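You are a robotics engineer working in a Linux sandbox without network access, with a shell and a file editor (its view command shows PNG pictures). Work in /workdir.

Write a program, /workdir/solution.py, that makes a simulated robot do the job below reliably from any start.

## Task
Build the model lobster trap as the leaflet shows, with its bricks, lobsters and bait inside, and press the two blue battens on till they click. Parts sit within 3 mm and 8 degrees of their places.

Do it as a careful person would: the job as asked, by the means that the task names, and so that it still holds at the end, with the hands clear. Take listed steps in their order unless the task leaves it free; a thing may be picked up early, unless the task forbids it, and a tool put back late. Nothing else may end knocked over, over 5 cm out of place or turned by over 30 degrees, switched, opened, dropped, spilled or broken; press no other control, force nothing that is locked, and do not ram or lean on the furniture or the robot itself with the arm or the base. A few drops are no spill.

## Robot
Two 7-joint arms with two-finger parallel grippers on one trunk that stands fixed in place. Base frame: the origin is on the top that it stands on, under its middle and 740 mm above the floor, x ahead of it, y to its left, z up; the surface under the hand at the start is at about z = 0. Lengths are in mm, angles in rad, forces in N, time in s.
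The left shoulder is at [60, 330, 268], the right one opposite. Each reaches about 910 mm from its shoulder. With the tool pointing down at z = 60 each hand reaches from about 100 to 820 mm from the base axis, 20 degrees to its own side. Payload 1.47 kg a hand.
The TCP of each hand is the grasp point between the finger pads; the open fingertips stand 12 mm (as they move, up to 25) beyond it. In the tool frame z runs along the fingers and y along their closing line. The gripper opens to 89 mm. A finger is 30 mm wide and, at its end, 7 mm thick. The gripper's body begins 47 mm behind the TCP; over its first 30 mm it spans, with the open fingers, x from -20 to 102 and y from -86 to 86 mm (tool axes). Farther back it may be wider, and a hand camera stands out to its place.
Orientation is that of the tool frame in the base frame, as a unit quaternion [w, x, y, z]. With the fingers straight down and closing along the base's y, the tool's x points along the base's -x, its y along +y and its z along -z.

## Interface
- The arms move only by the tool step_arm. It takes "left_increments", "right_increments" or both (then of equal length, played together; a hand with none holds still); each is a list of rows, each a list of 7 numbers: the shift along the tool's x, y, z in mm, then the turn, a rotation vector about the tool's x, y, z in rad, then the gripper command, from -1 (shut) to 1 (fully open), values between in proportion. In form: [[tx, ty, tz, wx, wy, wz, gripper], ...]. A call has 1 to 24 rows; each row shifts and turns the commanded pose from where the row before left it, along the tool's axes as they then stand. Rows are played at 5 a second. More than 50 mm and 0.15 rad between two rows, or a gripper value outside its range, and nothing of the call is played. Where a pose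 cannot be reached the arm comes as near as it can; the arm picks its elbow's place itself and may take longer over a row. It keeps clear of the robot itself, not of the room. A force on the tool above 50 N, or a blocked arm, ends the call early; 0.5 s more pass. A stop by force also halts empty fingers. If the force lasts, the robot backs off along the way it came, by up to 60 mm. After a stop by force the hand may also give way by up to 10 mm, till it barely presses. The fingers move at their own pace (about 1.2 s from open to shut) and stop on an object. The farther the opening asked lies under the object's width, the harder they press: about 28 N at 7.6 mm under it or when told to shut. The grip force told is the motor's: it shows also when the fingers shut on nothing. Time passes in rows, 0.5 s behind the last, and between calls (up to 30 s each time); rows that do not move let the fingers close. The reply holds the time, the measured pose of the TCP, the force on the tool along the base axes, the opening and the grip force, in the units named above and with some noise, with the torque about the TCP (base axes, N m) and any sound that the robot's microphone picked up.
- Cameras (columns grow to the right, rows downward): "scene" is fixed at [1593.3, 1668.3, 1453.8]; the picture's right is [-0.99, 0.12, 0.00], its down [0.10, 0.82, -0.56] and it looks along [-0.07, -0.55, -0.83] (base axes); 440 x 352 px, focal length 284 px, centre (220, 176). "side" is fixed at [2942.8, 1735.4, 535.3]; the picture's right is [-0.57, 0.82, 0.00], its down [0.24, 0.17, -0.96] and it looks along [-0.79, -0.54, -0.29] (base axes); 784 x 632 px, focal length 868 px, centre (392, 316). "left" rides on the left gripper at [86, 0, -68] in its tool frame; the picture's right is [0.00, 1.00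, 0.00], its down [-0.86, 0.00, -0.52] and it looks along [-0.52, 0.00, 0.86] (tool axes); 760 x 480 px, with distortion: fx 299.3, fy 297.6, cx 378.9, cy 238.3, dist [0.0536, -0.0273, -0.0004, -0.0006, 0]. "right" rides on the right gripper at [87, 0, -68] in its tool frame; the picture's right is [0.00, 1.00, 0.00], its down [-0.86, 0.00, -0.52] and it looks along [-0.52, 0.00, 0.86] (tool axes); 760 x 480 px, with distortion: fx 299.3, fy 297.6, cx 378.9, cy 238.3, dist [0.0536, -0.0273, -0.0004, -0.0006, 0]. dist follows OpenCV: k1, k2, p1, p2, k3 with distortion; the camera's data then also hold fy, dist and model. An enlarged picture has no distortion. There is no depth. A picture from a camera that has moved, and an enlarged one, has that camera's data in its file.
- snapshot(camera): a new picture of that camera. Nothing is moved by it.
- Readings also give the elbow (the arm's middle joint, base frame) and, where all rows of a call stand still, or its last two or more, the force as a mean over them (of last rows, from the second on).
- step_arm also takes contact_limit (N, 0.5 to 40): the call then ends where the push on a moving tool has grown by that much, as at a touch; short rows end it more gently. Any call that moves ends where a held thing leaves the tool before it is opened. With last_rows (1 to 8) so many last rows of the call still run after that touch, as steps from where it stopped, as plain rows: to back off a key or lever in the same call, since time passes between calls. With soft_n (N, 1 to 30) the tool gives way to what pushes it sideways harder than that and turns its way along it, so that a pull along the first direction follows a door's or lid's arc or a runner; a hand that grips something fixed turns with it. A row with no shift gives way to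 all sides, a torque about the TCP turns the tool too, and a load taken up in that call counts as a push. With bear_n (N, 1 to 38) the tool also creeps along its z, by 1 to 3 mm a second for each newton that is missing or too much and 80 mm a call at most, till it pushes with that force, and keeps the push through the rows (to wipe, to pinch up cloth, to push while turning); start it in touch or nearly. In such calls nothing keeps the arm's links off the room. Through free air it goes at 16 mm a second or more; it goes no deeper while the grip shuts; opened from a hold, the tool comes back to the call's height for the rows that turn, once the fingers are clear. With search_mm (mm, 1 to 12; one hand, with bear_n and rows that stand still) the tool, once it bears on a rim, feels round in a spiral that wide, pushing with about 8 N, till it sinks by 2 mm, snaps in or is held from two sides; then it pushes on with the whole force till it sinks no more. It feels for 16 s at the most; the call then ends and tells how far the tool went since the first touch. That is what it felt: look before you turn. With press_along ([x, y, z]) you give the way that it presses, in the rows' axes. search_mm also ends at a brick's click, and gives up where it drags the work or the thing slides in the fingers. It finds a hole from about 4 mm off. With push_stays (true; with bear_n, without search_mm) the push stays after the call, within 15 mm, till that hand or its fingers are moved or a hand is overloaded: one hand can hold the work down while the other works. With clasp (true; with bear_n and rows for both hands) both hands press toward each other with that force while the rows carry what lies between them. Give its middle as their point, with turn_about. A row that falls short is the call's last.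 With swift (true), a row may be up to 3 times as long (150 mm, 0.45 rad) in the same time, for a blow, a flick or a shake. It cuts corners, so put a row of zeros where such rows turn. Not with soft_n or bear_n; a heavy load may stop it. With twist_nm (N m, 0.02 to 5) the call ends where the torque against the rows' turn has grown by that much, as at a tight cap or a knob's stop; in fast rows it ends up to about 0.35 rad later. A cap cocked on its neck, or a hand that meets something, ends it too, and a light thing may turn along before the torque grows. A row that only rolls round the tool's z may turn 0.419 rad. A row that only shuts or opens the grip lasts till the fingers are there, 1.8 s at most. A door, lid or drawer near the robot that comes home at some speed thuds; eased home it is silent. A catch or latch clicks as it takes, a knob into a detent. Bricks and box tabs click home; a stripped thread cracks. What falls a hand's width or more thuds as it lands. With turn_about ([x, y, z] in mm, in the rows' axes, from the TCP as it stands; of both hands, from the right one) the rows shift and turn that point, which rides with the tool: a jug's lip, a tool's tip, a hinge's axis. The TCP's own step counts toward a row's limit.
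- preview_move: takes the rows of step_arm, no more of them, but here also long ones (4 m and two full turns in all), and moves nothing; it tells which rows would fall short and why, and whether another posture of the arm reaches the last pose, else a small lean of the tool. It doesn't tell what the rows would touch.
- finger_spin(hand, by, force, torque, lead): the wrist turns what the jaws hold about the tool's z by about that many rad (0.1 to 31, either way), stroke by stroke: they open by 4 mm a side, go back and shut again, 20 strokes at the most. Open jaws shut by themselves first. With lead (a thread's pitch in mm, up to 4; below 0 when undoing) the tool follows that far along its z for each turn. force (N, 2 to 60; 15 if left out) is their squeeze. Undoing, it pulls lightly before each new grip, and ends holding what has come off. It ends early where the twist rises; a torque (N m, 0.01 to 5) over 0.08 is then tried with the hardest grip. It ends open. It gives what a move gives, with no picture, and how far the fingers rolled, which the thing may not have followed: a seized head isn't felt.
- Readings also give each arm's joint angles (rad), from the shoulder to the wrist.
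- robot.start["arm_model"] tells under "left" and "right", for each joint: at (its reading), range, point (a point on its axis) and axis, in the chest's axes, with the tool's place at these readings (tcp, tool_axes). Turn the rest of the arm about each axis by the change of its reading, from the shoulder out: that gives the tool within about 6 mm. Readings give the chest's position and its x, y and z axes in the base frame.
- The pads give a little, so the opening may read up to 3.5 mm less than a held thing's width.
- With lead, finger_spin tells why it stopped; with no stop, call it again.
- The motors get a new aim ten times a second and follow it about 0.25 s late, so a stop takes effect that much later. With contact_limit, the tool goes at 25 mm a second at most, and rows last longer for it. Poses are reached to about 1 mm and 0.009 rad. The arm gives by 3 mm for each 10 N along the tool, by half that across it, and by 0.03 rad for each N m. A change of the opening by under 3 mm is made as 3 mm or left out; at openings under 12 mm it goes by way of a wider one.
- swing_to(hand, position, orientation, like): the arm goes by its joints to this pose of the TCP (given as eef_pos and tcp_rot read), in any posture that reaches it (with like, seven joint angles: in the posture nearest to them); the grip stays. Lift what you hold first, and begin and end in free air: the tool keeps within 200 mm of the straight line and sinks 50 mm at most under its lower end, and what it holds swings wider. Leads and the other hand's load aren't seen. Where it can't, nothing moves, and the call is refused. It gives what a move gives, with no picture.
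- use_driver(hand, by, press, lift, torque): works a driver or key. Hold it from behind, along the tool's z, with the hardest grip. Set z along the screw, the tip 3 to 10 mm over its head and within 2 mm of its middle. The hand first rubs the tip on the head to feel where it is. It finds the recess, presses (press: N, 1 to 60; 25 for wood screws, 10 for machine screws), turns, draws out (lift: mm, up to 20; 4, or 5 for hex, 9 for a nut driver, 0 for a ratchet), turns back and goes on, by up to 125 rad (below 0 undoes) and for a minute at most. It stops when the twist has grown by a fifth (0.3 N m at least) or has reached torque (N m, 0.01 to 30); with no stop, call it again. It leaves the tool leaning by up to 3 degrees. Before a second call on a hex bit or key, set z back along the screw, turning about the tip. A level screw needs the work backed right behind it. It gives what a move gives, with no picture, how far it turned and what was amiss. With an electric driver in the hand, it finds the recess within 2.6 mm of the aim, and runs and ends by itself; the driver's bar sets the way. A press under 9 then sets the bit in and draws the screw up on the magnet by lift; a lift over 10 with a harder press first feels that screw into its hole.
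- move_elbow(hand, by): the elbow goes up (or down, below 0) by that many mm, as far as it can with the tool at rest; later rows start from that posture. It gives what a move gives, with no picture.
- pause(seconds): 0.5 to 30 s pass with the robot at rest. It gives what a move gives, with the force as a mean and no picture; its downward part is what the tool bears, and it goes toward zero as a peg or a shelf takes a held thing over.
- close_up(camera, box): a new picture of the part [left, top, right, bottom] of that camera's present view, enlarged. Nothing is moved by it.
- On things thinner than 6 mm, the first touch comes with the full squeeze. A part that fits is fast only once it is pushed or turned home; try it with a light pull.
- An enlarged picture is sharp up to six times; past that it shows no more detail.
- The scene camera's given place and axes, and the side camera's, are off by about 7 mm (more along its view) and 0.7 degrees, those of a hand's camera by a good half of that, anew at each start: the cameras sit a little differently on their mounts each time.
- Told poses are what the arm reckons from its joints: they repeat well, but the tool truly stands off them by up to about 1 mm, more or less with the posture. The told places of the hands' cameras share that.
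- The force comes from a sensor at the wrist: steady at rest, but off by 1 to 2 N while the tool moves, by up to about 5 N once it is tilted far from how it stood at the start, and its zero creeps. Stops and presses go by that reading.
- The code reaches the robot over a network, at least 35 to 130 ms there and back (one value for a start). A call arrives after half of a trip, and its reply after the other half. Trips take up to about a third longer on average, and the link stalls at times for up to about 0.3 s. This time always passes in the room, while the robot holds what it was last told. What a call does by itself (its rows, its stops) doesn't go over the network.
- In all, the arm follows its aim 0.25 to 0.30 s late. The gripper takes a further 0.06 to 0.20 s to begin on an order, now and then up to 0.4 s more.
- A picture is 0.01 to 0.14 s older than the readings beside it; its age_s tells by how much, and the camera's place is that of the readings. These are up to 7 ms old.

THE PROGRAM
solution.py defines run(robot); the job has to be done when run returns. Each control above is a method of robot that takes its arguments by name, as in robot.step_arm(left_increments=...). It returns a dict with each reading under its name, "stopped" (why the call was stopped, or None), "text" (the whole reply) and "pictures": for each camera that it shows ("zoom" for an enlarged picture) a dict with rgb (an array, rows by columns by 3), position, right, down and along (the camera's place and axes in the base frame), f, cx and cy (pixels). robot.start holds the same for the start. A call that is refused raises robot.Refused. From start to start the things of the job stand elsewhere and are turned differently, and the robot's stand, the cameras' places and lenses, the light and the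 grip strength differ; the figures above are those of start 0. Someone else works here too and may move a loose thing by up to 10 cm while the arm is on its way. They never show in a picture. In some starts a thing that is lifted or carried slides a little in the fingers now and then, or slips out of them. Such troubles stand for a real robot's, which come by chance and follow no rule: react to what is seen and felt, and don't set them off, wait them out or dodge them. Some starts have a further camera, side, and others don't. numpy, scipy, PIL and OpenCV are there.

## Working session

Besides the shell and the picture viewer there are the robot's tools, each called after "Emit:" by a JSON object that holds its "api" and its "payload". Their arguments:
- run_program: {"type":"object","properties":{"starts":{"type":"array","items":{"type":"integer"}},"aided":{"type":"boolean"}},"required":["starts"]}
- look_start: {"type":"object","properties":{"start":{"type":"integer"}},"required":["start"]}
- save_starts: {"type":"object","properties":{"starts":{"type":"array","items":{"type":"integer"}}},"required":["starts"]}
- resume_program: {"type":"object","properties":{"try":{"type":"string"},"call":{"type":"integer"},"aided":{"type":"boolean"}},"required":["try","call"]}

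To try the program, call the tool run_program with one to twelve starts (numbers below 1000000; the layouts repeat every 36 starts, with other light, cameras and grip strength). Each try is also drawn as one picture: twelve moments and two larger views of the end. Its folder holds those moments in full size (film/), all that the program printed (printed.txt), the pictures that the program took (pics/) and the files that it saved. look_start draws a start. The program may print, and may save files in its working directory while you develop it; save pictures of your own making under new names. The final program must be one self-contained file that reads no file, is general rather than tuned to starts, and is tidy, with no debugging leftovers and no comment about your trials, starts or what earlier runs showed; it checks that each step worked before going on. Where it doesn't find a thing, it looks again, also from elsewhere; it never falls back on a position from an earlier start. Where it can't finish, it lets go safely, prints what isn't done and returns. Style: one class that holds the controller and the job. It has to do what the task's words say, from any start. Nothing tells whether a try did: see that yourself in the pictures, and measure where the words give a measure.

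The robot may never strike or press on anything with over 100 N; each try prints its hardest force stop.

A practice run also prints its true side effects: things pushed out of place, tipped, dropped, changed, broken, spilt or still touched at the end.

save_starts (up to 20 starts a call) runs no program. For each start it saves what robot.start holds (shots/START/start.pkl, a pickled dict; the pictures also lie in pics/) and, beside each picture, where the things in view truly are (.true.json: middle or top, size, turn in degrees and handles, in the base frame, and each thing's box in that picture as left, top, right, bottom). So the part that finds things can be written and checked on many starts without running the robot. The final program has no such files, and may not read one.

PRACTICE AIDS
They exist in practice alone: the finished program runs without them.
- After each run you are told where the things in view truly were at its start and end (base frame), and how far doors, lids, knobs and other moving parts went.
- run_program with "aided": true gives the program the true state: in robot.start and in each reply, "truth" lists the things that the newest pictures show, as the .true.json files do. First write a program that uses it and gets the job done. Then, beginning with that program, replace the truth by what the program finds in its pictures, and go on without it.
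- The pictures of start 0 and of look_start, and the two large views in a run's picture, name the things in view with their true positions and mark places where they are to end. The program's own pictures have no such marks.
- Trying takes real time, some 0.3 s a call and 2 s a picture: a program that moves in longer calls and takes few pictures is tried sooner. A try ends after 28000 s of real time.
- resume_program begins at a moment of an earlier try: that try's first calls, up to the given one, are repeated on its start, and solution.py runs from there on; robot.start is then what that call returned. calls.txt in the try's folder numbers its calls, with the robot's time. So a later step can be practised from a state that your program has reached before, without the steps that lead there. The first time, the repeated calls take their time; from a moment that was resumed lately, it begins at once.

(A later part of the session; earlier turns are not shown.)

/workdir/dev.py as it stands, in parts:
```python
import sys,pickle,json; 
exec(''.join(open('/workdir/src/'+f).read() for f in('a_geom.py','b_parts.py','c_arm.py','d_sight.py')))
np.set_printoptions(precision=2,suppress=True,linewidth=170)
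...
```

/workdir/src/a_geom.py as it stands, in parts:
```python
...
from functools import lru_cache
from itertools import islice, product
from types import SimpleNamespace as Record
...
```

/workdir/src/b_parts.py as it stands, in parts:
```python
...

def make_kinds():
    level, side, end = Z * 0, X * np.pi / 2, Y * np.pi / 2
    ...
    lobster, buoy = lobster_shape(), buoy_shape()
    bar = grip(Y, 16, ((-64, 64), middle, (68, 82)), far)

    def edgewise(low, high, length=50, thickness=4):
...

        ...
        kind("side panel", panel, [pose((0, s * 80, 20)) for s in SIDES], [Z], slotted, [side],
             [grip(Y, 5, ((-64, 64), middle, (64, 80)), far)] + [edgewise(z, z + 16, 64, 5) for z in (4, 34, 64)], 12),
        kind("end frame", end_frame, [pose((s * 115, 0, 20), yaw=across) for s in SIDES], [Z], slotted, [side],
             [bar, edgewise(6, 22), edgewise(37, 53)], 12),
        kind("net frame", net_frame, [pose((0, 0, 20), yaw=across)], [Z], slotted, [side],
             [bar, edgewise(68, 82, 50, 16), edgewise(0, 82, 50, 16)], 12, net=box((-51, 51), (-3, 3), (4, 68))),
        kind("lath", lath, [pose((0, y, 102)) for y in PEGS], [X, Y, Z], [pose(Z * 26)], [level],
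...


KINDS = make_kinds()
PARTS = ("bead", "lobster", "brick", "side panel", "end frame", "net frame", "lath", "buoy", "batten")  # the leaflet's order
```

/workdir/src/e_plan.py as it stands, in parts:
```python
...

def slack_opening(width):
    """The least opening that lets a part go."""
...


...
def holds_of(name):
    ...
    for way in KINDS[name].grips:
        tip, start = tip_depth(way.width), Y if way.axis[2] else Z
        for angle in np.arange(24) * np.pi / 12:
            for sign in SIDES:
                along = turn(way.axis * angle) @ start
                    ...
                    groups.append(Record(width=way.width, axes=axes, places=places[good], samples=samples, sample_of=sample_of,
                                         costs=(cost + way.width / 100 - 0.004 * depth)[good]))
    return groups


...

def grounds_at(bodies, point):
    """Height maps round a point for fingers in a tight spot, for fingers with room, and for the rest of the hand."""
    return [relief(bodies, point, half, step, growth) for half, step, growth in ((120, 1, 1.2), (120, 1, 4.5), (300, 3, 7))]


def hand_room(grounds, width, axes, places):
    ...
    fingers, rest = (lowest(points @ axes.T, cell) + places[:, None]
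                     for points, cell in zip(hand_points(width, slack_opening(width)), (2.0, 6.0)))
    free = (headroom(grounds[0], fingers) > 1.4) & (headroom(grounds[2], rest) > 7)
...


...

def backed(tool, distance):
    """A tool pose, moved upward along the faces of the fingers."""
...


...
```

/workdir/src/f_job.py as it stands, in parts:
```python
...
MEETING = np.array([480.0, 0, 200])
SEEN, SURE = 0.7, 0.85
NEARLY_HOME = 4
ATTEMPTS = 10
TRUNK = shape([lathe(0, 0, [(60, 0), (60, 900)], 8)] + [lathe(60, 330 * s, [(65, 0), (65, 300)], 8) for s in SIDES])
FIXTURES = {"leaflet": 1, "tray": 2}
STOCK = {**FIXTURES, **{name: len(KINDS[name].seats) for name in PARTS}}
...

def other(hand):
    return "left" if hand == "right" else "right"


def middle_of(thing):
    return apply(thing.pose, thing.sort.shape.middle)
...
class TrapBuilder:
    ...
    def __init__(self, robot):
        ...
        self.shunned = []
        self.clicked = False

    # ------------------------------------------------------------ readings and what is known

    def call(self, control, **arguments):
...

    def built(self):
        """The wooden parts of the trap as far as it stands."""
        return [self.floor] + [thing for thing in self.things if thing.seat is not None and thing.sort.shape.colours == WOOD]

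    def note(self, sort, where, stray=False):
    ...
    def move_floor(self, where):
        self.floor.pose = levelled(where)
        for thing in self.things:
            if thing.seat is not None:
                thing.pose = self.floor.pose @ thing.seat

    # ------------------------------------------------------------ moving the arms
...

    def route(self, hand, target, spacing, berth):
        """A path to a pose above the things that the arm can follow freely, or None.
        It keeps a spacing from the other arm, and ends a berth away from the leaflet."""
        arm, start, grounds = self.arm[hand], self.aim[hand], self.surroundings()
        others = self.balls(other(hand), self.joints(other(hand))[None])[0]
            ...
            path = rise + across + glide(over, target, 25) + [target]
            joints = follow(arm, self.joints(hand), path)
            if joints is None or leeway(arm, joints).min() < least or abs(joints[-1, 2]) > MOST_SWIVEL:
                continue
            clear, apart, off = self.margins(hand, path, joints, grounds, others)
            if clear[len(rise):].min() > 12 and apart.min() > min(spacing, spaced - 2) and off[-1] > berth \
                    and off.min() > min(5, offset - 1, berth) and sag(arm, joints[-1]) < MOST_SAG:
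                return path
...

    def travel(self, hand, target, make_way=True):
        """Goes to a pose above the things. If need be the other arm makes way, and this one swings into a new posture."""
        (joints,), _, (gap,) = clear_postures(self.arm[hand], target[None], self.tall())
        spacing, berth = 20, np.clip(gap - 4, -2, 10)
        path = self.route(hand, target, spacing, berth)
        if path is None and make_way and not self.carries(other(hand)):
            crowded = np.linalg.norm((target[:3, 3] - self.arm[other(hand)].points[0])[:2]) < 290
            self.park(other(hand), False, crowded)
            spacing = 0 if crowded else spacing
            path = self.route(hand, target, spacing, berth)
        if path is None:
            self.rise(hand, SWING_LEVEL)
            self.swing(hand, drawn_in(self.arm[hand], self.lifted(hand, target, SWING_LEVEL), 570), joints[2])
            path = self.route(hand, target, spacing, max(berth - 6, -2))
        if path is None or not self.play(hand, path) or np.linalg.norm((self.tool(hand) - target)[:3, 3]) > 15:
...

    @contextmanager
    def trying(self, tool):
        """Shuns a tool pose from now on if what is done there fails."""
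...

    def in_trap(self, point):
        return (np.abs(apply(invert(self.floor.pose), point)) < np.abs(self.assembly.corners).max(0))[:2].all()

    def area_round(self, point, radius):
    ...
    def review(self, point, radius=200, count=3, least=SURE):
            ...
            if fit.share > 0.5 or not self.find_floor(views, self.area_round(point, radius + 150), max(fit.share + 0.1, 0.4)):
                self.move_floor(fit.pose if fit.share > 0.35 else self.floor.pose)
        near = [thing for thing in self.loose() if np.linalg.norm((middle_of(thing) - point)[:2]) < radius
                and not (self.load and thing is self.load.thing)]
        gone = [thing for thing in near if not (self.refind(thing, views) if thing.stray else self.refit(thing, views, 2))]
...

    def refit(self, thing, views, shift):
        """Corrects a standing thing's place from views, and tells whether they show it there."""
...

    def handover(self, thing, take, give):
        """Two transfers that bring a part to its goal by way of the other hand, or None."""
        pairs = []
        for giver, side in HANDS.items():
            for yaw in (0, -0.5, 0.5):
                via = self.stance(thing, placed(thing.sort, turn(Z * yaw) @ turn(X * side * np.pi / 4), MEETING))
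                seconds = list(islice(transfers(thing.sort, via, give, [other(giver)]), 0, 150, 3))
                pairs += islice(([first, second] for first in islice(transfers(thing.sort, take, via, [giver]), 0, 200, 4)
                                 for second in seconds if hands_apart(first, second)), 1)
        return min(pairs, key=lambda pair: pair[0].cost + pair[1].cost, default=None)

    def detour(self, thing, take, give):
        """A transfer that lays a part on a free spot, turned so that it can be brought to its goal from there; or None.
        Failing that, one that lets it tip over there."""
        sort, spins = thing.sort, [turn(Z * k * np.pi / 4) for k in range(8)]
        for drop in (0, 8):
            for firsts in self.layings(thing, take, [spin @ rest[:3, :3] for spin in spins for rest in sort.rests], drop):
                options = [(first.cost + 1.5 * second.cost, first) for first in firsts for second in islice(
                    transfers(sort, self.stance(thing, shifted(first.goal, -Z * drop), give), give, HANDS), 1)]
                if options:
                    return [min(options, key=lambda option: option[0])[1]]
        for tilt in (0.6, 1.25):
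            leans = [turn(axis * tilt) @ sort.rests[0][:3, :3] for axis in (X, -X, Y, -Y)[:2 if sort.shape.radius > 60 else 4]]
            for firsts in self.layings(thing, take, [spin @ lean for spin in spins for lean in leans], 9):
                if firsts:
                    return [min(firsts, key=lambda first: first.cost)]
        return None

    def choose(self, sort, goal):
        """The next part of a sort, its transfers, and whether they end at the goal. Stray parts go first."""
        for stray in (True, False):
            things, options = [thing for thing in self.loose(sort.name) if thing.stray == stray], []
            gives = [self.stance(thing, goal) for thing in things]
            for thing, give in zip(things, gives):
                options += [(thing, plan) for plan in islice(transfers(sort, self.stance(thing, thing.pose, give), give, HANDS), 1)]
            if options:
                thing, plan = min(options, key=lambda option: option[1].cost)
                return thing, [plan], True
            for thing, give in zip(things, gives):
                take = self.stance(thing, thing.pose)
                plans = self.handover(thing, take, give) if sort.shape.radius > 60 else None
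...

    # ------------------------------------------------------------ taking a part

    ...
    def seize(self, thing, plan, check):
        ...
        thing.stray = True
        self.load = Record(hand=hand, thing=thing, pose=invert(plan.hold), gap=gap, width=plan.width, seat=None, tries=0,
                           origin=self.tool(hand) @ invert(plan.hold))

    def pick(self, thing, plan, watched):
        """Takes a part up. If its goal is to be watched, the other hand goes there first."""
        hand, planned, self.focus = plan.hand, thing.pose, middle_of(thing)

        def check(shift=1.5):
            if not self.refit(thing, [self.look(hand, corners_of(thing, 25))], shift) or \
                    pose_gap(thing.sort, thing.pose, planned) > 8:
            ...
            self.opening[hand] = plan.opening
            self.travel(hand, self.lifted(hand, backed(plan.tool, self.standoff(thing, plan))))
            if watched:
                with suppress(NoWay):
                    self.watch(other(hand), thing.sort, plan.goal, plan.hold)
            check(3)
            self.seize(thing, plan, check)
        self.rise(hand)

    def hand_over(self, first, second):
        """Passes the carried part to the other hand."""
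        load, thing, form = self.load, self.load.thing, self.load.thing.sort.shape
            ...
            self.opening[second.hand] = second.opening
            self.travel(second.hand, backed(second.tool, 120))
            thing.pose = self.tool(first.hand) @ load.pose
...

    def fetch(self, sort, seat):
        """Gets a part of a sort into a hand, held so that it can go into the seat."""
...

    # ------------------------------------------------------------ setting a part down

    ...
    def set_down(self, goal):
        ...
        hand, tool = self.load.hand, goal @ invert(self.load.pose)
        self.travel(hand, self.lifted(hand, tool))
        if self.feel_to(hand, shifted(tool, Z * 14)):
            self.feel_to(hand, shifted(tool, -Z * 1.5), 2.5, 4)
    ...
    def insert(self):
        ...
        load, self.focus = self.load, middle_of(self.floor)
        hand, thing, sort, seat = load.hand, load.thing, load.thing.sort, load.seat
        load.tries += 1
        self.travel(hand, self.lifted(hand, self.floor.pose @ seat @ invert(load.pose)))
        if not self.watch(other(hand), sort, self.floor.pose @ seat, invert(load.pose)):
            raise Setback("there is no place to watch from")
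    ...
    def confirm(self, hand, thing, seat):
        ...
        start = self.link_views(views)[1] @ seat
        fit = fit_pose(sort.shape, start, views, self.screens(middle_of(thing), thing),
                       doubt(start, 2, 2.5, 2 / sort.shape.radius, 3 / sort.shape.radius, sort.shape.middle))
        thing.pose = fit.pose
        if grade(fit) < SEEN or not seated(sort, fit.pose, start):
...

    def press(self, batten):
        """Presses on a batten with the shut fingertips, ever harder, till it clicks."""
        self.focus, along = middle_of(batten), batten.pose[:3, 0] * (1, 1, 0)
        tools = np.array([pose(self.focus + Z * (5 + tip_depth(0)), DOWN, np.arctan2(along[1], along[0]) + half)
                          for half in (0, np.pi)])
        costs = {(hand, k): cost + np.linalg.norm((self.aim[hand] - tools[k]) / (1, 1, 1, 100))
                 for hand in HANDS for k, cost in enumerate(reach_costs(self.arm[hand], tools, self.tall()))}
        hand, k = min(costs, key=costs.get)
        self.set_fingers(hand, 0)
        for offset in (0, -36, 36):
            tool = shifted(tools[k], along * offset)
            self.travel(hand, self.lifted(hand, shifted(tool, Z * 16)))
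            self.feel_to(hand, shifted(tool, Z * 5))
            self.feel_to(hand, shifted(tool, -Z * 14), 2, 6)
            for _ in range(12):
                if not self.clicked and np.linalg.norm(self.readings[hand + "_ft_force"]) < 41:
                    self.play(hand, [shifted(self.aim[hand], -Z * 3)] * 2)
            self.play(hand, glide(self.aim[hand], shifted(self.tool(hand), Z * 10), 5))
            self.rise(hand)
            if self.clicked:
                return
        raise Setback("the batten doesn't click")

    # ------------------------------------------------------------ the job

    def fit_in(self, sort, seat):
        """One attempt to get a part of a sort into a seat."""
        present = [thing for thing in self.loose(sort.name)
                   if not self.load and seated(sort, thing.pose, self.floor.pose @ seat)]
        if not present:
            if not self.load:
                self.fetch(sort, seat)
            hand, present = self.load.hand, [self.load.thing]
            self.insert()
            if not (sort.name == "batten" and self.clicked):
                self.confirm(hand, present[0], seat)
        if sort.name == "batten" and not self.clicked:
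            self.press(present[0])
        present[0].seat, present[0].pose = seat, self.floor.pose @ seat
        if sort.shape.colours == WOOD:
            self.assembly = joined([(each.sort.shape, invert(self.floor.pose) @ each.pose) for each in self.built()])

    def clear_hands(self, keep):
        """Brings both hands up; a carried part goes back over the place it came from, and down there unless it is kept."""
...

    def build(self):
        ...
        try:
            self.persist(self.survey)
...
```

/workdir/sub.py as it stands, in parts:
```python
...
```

```bash
cd /workdir && cat t_fall.py | head -40; python - <<'E'
from sub import *
# parts
sub('b_parts.py' if 'def make_kinds' in open('src/b_parts.py').read() else 'a_geom.py',
('''    bar = grip(Y, 16, ((-64, 64), middle, (68, 82)), far)
''','''    bars = [grip(Y, 16, ((-64, 64), middle, (68, 82)), far)]
    bars += [grip(Y, 16, (span(x, 14), middle, (0, 40)), near) for x in (-58, 58)]
'''),
('[bar, edgewise(6, 22), edgewise(37, 53)]','bars + [edgewise(6, 22), edgewise(37, 53)]'),
('[bar, edgewise(68, 82, 50, 16), edgewise(0, 82, 50, 16)]','bars + [edgewise(68, 82, 50, 16), edgewise(0, 82, 50, 16)]'),
('''             [grip(Y, 5, ((-64, 64), middle, (64, 80)), far)] + [edgewise(z, z + 16, 64, 5) for z in (4, 34, 64)], 12),
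''','''             [grip(Y, 5, ((-64, 64), middle, (z, z + 16)), far) for z in (64, 4)]
             + [edgewise(z, z + 16, 64, 5) for z in (4, 34, 64)], 12),
'''),
('''KINDS = make_kinds()
''','''KINDS = make_kinds()
# a batten looks the same from both faces, but clicks only with one of them up
SIDED_BATTEN = Record(**{**vars(KINDS["batten"]), "flips": half_turns(KINDS["batten"].shape, [Z])})
'''))
sub('e_plan.py',
('''        tip, start = tip_depth(way.width), Y if way.axis[2] else Z
''','''        tip, start = tip_depth(way.width), Y if way.axis[2] else Z
        base = way.width / 100 + max(0, abs(way.target[0]) - 20) / 30
'''),
('costs=(cost + way.width / 100 - 0.004 * depth)[good]','costs=(base + cost - 0.004 * depth)[good]'))
E
```

```text
"t_fall.py RUN name x y views.. : offline test of the fallen-part finder"
from t7 import *
def test(run,name,point,ns,state=None):
    R=Run(run); st=state or max(int(f.split('state')[-1][:-4]) for f in glob.glob(R.dir+'/state*.pkl')); b=R.state(st)
    d=pickle.load(open(R.dir+'/state%d.pkl'%st,'rb'))
    vs=[R.view(n) for n in ns]
    for v in vs: v.pose=twisted(v.told,b.mount[v.hand]); v.cast=d['cast'][v.hand]
    others=[(f,w,0) for f,w in b.bodies()]; t=time.process_time()
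    fits=locate_fallen(KINDS[name],vs,b.area_round(np.r_[point,0],260),others)
    print(run,name,'%.1fs'%(time.process_time()-t),[('%.2f/%.2f'%(f.share,f.tint),apply(f.pose,KINDS[name].shape.middle).round(),f.pose[:3,2].round(2)) for f in fits[:3]])
    return [crop(v,KINDS[name].shape,[fits[0].pose]) for v in vs[:2]] if fits else []
if __name__=='__main__':
    montage(test('012_start1','side panel',(387,-245),(103,104,105))+test('012_start6','bead',(506,45),(46,47,49)),4)
```

```bash
cd /workdir && python - <<'E'
from sub import *
sub('a_geom.py',('from itertools import islice, product','from itertools import islice, pairwise, product'))
sub('e_plan.py',
('''def slack_opening(width):''','''def other(hand):
    return "left" if hand == "right" else "right"


def slack_opening(width):'''),
('''def grounds_at(bodies, point):
    """Height maps round a point for fingers in a tight spot, for fingers with room, and for the rest of the hand."""
    return [relief(bodies, point, half, step, growth) for half, step, growth in ((120, 1, 1.2), (120, 1, 4.5), (300, 3, 7))]
''','''def grounds_at(bodies, point, half=120):
    """Height maps round a point for fingers in a tight spot, for fingers with room, and for the rest of the hand."""
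    return [relief(bodies, point, *sizes) for sizes in ((half, 1, 1.2), (half, 1, 4.5), (half + 180, 3, 7))]
'''),
('''zip(hand_points(width, slack_opening(width)), (2.0, 6.0)))''','''zip(hand_points(width, width and slack_opening(width)), (2.0, 6.0)))'''),
('''def backed(tool, distance):''','''def cost_of(plans):
    return sum(plan.cost for plan in plans)


def relays(sort, stances, hand):
    """Chains of transfers from stance to stance, by a hand and the other one in turn, the best first."""
    chains = [[]]
    for take, give in pairwise(stances):
        plans = islice(transfers(sort, take, give, [hand]), 0, 200 if chains else 0, 4)
        fitting = (islice((chain + [plan] for chain in chains if not chain or hands_apart(chain[-1], plan)), 1)
                   for plan in plans)
        chains, hand = sorted((chain for found in fitting for chain in found), key=cost_of), other(hand)
    return chains


def covers(thing, sort, where):
    """Whether a thing stands in the way of a part that is lowered to a pose or lifted from it."""
    ground = relief([(thing.sort.shape, thing.pose)], apply(where, sort.shape.middle), sort.shape.radius + 5, 2, -2)
    return headroom(ground, apply(where, sort.skin)) < -4


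def pushes(points, shift, grounds):
    """Tool poses from which the shut fingertips can push a part, given by its points, along a level shift."""
    way, tools = unit(shift), []
    inline = points[np.abs((points - points.mean(0)) @ np.cross(Z, way)) < 8]
    rear = inline[inline @ way < (inline @ way).min() + 4].mean(0)
    for yaw, tilt in product(np.arange(4) * np.pi / 2, (0, -0.3, 0.3, -0.55, 0.55, -0.8, 0.8)):
        axes = turn(Z * (yaw + np.arctan2(way[1], way[0]))) @ turn(X * (np.pi + tilt))
        fingers = hand_points(0, 0)[0] @ axes.T
        tip = fingers[fingers[:, 2] < fingers[:, 2].min() + 1].mean(0)
        lead = ((fingers - tip)[fingers[:, 2] - tip[2] < np.ptp(points[:, 2])] @ way).max()
        place = rear - tip - way * (lead + 5) - Z * 2
        if hand_room(grounds, 0, axes, np.linspace(place, place + shift, 16))[0].all():
            tools.append(pose(place, axes))
    return np.array(tools)


def backed(tool, distance):'''))
f='f_job.py'
sub(f,
('''def other(hand):
    return "left" if hand == "right" else "right"


''',''),
('''NEARLY_HOME = 4
ATTEMPTS = 10
''','''NEARLY_HOME = 4
AWKWARD, REGRIP = 3.5, 2
ATTEMPTS, MOVES = 10, 45
'''),
('SEEN, SURE = 0.7, 0.85','GONE, SEEN, SURE = 0.55, 0.7, 0.85'),
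('''        self.clicked = False

    # ---''','''        self.clicked = False
        self.jostled = False

    # ---'''),
('''    def built(self):
        """The wooden parts of the trap as far as it stands."""
        return [self.floor] + [thing for thing in self.things if thing.seat is not None and thing.sort.shape.colours == WOOD]
''','''    def fitted(self):
        return [thing for thing in self.things if thing.seat is not None]

    def built(self):
        """The wooden parts of the trap as far as it stands."""
        return [self.floor] + [thing for thing in self.fitted() if thing.sort.shape.colours == WOOD]

    def movable(self):
        """All parts but the battens that have clicked home."""
        return [thing for thing in self.things if thing.sort.seats and (thing.seat is None or thing.sort.name != "batten")]

    def open_seats(self):
        """The sorts and seats of the parts that aren't fitted, in the leaflet's order."""
        return [(KINDS[name], seat) for name in PARTS for seat in KINDS[name].seats
                if all(thing.seat is not seat for thing in self.things)]
'''),
('''        for thing in self.things:
            if thing.seat is not None:
                thing.pose = self.floor.pose @ thing.seat
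''','''        for thing in self.fitted():
            thing.pose = self.floor.pose @ thing.seat

    def set_seat(self, thing, seat):
        """Notes that a part is fitted into a seat, or into none any more."""
        thing.seat = seat
        self.move_floor(self.floor.pose)
        self.assembly = joined([(each.sort.shape, invert(self.floor.pose) @ each.pose) for each in self.built()])
'''),
('''    def route(self, hand, target, spacing, berth):
        """A path to a pose above the things that the arm can follow freely, or None.
        It keeps a spacing from the other arm, and ends a berth away from the leaflet."""
''','''    def route(self, hand, target, low, spacing, berth):
        """A path to a pose above the things that the arm can follow freely, or None. It keeps a spacing from the
        other arm, and ends so that the arm can go on down to a low pose a berth away from the leaflet."""
'''),
('''            joints = follow(arm, self.joints(hand), path)
            if joints is None or leeway(arm, joints).min() < least or abs(joints[-1, 2]) > MOST_SWIVEL:
                continue
            clear, apart, off = self.margins(hand, path, joints, grounds, others)
            if clear[len(rise):].min() > 12 and apart.min() > min(spacing, spaced - 2) and off[-1] > berth \\
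''','''            joints = follow(arm, self.joints(hand), path + glide(target, low, 50))
            if joints is None or link_gap(arm, joints[len(path) - 1:], self.tall()).min() < berth:
                continue
            joints = joints[:len(path)]
            if leeway(arm, joints).min() < least or abs(joints[-1, 2]) > MOST_SWIVEL:
                continue
            clear, apart, off = self.margins(hand, path, joints, grounds, others)
            if clear[len(rise):].min() > 12 and apart.min() > min(spacing, spaced - 2) \\
'''),
('''    def travel(self, hand, target, make_way=True):
        """Goes to a pose above the things. If need be the other arm makes way, and this one swings into a new posture."""
        (joints,), _, (gap,) = clear_postures(self.arm[hand], target[None], self.tall())
        spacing, berth = 20, np.clip(gap - 4, -2, 10)
        path = self.route(hand, target, spacing, berth)
''','''    def travel(self, hand, target, make_way=True, low=None):
        """Goes to a pose above the things. If need be the other arm makes way, and this one swings into a new posture."""
        low = target if low is None else low
        joints, _, gaps = clear_postures(self.arm[hand], np.array([target, low]), self.tall())
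        spacing, berth, swivel = 20, np.clip(gaps.min() - 4, -2, 10), max(joints[:, 2], key=abs)
        path = self.route(hand, target, low, spacing, berth)
'''),
('''            spacing = 0 if crowded else spacing
            path = self.route(hand, target, spacing, berth)''','''            spacing = 0 if crowded else spacing
            path = self.route(hand, target, low, spacing, berth)'''),
('''SWING_LEVEL), 570), joints[2])
            path = self.route(hand, target, spacing, max(berth - 6, -2))''','''SWING_LEVEL), 570), swivel)
            path = self.route(hand, target, low, spacing, max(berth - 6, -2))'''),
('''    @contextmanager
    def trying''','''    def hover(self, hand, low, standoff=0):
        """Goes to a pose clear above the things, from which the hand can come down to a low one."""
        tool = self.lifted(hand, backed(low, standoff))
        lack = 15 - headroom(self.surroundings()[0], apply(tool, self.outline(hand)))
        self.travel(hand, shifted(tool, Z * max(lack, 0)), low=low)

    @contextmanager
    def trying'''),
('''                self.move_floor(fit.pose if fit.share > 0.35 else self.floor.pose)
''','''                self.move_floor(fit.pose if fit.share > 0.35 else self.floor.pose)
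            self.audit(views)
'''),
('''    def refit(self, thing, views, shift):''','''    def fit_seated(self, thing, start, views):
        form = thing.sort.shape
        return fit_pose(form, start, views, self.screens(middle_of(thing), thing),
                        doubt(start, 2, 2.5, 2 / form.radius, 3 / form.radius, form.middle))

    def audit(self, views):
        for thing in self.fitted():
            self.fit_seated(thing, thing.pose, views)

    def refit(self, thing, views, shift):'''),
('''            self.travel(hand, self.lifted(hand, backed(plan.tool, self.standoff(thing, plan))))
''','''            self.hover(hand, plan.tool, self.standoff(thing, plan))
'''),
('''            check(3)
            self.seize(thing, plan, check)
        self.rise(hand)
''','''            check(3)
            self.seize(thing, plan, check)
        if aside.any():
            self.feel_to(hand, shifted(self.tool(hand), aside + Z * 3), 2.5, 4)
        self.rise(hand)
'''),
('''        hand, planned, self.focus = plan.hand, thing.pose, middle_of(thing)
''','''        hand, planned, self.focus = plan.hand, thing.pose, middle_of(thing)
        close = any(self.in_trap(point, 15) for point in apply(thing.pose, thinned(thing.sort.skin, 100)))
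        aside, self.jostled = self.way_out(thing, plan) * close, self.jostled or close
'''),
('''    def in_trap(self, point):
        return (np.abs(apply(invert(self.floor.pose), point)) < np.abs(self.assembly.corners).max(0))[:2].all()
''','''    def in_trap(self, point, margin=0):
        return (np.abs(apply(invert(self.floor.pose), point)) < np.abs(self.assembly.corners).max(0) + margin)[:2].all()
'''),
('''    def pick(self, thing, plan, watched):''','''    def way_out(self, thing, plan):
        """The least level shift after which a part can be lifted without catching on the fitted ones."""
        middle, shifts = middle_of(thing), np.vstack([circle(radius, 12) for radius in (0, 4, 8, 13, 20, 30)])
        ground = relief([(each.sort.shape, each.pose) for each in self.fitted()], middle, 170, 1.5, 3)
        caught = (headroom(ground, apply(thing.pose, thing.sort.skin)[:, None, None] + shifts[:, None]) < -19).mean(0)
        free, _ = hand_room(grounds_at(self.bodies(thing), middle), plan.width, plan.tool[:3, :3], plan.tool[:3, 3] + shifts)
        return shifts[np.argmin(caught + np.linalg.norm(shifts, axis=1) / np.where(free, 3000, 1))]

    def pick(self, thing, plan, watched):'''),
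('''            self.travel(second.hand, backed(second.tool, 120))''','''            self.travel(second.hand, backed(second.tool, 120), low=second.tool)'''),
('''        self.travel(hand, self.lifted(hand, tool))
        if self.feel_to''','''        self.hover(hand, tool)
        if self.feel_to'''),
('''        self.travel(hand, self.lifted(hand, self.floor.pose @ seat @ invert(load.pose)))
''','''        self.hover(hand, self.floor.pose @ seat @ invert(load.pose))
'''),
('''load.thing, load.thing.sort, load.seat
''','''load.thing, load.thing.sort, load.goal
'''),
('''        fit = fit_pose(sort.shape, start, views, self.screens(middle_of(thing), thing),
                       doubt(start, 2, 2.5, 2 / sort.shape.radius, 3 / sort.shape.radius, sort.shape.middle))
''','''        fit = self.fit_seated(thing, start, views)
'''),
('''width=plan.width, seat=None, tries=0,
                           origin''','''width=plan.width, seat=None, goal=None,
                           tries=0, origin'''))
cut(f,'    def handover(self','    # ------------------------------------------------------------ taking a part','''    def handover(self, thing, take, give):
        """Transfers that bring a part to its goal by way of the other hand, if need be there and back; or None."""
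        for passes in (1, 2) if thing.sort.shape.radius > 60 else ():
            chains = []
            for (hand, side), yaw in product(HANDS.items(), (0, -0.5, 0.5)):
                axes = turn(Z * yaw) @ turn(X * side * np.pi / 4)
                turns = [axes @ turn(Y * np.pi), axes][-passes:]
                stances = [take, *(self.stance(thing, placed(thing.sort, each, MEETING)) for each in turns), give]
                chains += relays(thing.sort, stances, hand if passes == 1 else other(hand))
            if chains:
                return min(chains, key=cost_of)
        return None

    def detour(self, thing, take, give):
        """A transfer that lays a part on a free spot, turned so that it can be brought to its goal from there, and
        the cost of the whole way; or None. Failing that, one that lets it tip over there."""
        sort, spins = thing.sort, [turn(Z * k * np.pi / 4) for k in range(8)]
        for drop in (0, 8):
            for firsts in self.layings(thing, take, [spin @ rest[:3, :3] for spin in spins for rest in sort.rests], drop):
                options = [(first, first.cost + 1.5 * second.cost) for first in firsts for second in islice(
                    transfers(sort, self.stance(thing, shifted(first.goal, -Z * drop), give), give, HANDS), 1)]
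                if options:
                    return min(options, key=lambda option: option[1])
        for tilt in (0.6, 1.25):
            leans = [turn(axis * tilt) @ sort.rests[0][:3, :3] for axis in (X, -X, Y, -Y)[:2 if sort.shape.radius > 60 else 4]]
            for firsts in self.layings(thing, take, [spin @ lean for spin in spins for lean in leans], 9):
                if firsts:
                    return min(firsts, key=lambda first: first.cost), 100
        return None

    def choose(self, sort, goal):
        """The next part of a sort, its transfers, and whether they end at the goal; or None. Stray parts go first."""
        for stray in (True, False):
            things, options = [thing for thing in self.loose(sort.name) if thing.stray == stray], []
            gives = [self.stance(thing, goal) for thing in things]
            for thing, give in zip(things, gives):
                options += [(plan.cost, thing, [plan], True)
                            for plan in islice(transfers(sort, self.stance(thing, thing.pose, give), give, HANDS), 1)]
            for thing, give in zip(things, gives):
                if all(option[0] > AWKWARD for option in options) and any(give.costs.values()):
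                    take = self.stance(thing, thing.pose)
                    if plans := self.handover(thing, take, give):
                        options.append((cost_of(plans) + REGRIP, thing, plans, True))
                    elif laying := self.detour(thing, take, give):
                        options.append((laying[1] + REGRIP, thing, laying[:1], False))
            if options:
                return min(options, key=lambda option: option[0])[1:]
        return None

    def shoving(self, thing):
        """A hand, a tool pose and a level shift from it that push a part to where it can be gripped; or None."""
        middle, bodies, points = middle_of(thing), self.bodies(thing), apply(thing.pose, thing.sort.skin)
        grounds, under = grounds_at(bodies, middle, 220), relief(bodies, middle, 330, 2, -2)
        x, y = np.linalg.svd((points - middle)[:, :2], full_matrices=False)[2][0]
        for length in (40, 80, 130, 190):
            options = []
            for shift in circle(length, 16) @ turn(Z * np.arctan2(y, x)).T:
                if headroom(under, points + np.linspace(0, shift, 20)[:, None]).min() < -3 or \\
                        self.inset(middle + shift) < 70 or not len(tools := pushes(points, shift, grounds)):
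                    continue
                if any(self.stance(thing, shifted(thing.pose, shift * (1 - 20 / length))).costs.values()):
                    options += [(cost + 3 * tool[2, 2], hand, tool, shift) for hand in HANDS
                                for cost, tool in zip(reach_costs(self.arm[hand], tools, self.tall()), tools) if cost < AWKWARD]
            if options:
                return min(options, key=lambda option: option[0])[1:]
        return None

    def blocker(self, thing, where):
        """The uppermost part that lies over a thing in a pose, or None."""
        height = apply(where, thing.sort.shape.middle)[2]
        found = [each for each in self.movable() if each is not thing and covers(each, thing.sort, where)
                 and (each.seat is None or corners_of(each)[:, 2].min() > height)]
        return max(found, key=lambda each: middle_of(each)[2], default=None)

    def neighbour(self, thing, where):
        """The nearest part that towers beside a thing in a pose and can be lifted, or None."""
        point = apply(where, thing.sort.shape.middle)
        gaps = [(np.linalg.norm((apply(each.pose, each.sort.skin) - point)[:, :2], axis=1).min(), each) for each in self.movable()
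                if each is not thing and corners_of(each)[:, 2].max() > point[2] + 30 and not self.blocker(each, each.pose)]
        return min(gaps + [(90, None)], key=lambda entry: entry[0])[1]

''')
cut(f,'    def fetch(self','    # ------------------------------------------------------------ setting a part down','''    def lay_down(self, thing, plan):
        """Takes a part up, lays it on the table as planned, and looks how it has come to lie."""
        self.pick(thing, plan, False)
        self.set_down(plan.goal)
        self.review(self.focus, thing.sort.shape.radius + 90)

    def clear_away(self, thing):
        """Lays a part that is in the way on the table."""
        aloft = self.stance(thing, shifted(self.floor.pose @ thing.sort.seats[0], Z * CRUISE))
        laying = self.detour(thing, self.stance(thing, thing.pose), aloft)
        if not laying:
            raise Setback(f"a {thing.sort.name} is in the way and can't be taken off")
        self.set_seat(thing, None)
        self.lay_down(thing, laying[0])

    def shove(self, hand, tool, shift):
        """Pushes a part along with the shut fingertips."""
        self.jostled = True
        self.set_fingers(hand, 0)
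        self.hover(hand, tool)
        if self.feel_to(hand, shifted(tool, Z * 20)) and self.feel_to(hand, tool, 2.5, 4):
            self.feel_to(hand, shifted(tool, shift), force=4)
            self.feel_to(hand, shifted(self.tool(hand), -8 * unit(shift)))
        self.rise(hand)
        self.review(self.focus + shift / 2)

    def fetch(self, sort, seat):
        """Gets a part of a sort into a hand, held so that it can go into the seat; or makes a move that leads to that."""
        goal = self.floor.pose @ seat
        thing, plans, final = self.choose(sort, goal) or (self.loose(sort.name)[0], None, False)
        blocker, self.focus = self.blocker(thing, goal), middle_of(thing)
        if blocker:
            self.clear_away(blocker)
        elif final:
            self.pick(thing, plans[0], len(plans) == 1)
            for first, second in pairwise(plans):
                self.hand_over(first, second)
            self.load.seat, self.load.goal = seat, invert(self.floor.pose) @ plans[-1].goal
        elif plans:
            self.lay_down(thing, plans[0])
        else:
            self.make_room(thing, goal)

    def make_room(self, thing, goal):
        """Pushes a part that the fingers can't get at into the open, or takes away what crowds it or its goal."""
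        hemmed = any(self.stance(thing, goal).costs.values())
        if hemmed and (push := self.shoving(thing)):
            self.shove(*push)
        elif crowding := self.blocker(thing, thing.pose) or self.neighbour(thing, thing.pose if hemmed else goal):
            self.clear_away(crowding)
        else:
            raise Setback(f"the fingers can't get at the {thing.sort.name}")

''')
cut(f,'    def press(self','    def clear_hands(self','''    def press(self, batten):
        """Presses on a batten with the shut fingertips, ever harder, till it clicks."""
        self.focus, along = middle_of(batten), batten.pose[:3, 0]
        tools = np.array([pose(self.focus + Z * (5 + tip_depth(0)), DOWN, np.arctan2(along[1], along[0]) + half)
                          for half in (0, np.pi)])
        costs = {(hand, k): cost + np.linalg.norm((self.aim[hand] - tools[k]) / (1, 1, 1, 100))
                 for hand in HANDS for k, cost in enumerate(reach_costs(self.arm[hand], tools, self.tall()))}
        hand, k = min(costs, key=costs.get)
        self.set_fingers(hand, 0)
        self.hover(hand, tools[k], 16)
        self.feel_to(hand, shifted(tools[k], Z * 5))
        self.feel_to(hand, shifted(tools[k], -Z * 14), 2, 6)
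        for _ in range(14):
            force, astray = np.linalg.norm(self.readings[hand + "_ft_force"]), (self.tool(hand) - tools[k])[:3, 3]
            if self.clicked or force > HARDEST or np.linalg.norm(astray) > 6:
                break
            self.play(hand, [shifted(self.aim[hand], -astray * (0.5, 0.5, 0) - Z * 3)] * 2)
        self.play(hand, glide(self.aim[hand], shifted(self.tool(hand), Z * 10), 5))
        self.rise(hand)
        if not self.clicked:
            if force > HARDEST:
                batten.sort, batten.pose = SIDED_BATTEN, min(like_poses(KINDS["batten"], batten.pose), key=lambda p: p[2, 2])
            raise Setback("the batten doesn't click")

    # ------------------------------------------------------------ the job

    def secure(self, thing, seat):
        """Takes a part that sits in a seat as fitted, a batten once it is pressed home."""
        if thing.sort.name == "batten" and not self.clicked:
            self.press(thing)
        self.set_seat(thing, seat)
        self.clicked, self.shunned = False, []

    def advance(self):
        """Makes the next move toward the finished trap."""
        if not self.load:
            for (sort, seat), thing in product(self.open_seats(), self.loose()):
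                if thing.sort.name == sort.name and seated(thing.sort, thing.pose, self.floor.pose @ seat):
                    self.secure(thing, seat)
            for sort, seat in self.open_seats()[:1]:
                self.search(sort.name)
                self.fetch(sort, seat)
        if load := self.load:
            self.insert()
            if not (load.thing.sort.name == "batten" and self.clicked):
                self.confirm(load.hand, load.thing, load.seat)
            self.secure(load.thing, load.seat)
        if self.jostled:
            self.review(middle_of(self.floor))
            self.jostled = False

''')
cut(f,'    def build(self','        try:\n            self.persist(self.stand_back)','''    def build(self):
        try:
            self.persist(self.survey)
            for _ in range(MOVES):
                self.persist(self.advance)
                if not self.open_seats():
                    break
            else:
                raise DeadEnd("the parts don't come to lie so that they can be fitted")
        except DeadEnd as reason:
            print(f"Stopped because {reason}. Not fitted: {', '.join(sort.name for sort, _ in self.open_seats())}.")
''')
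E
python build.py final
```

```text
2365 lines
```

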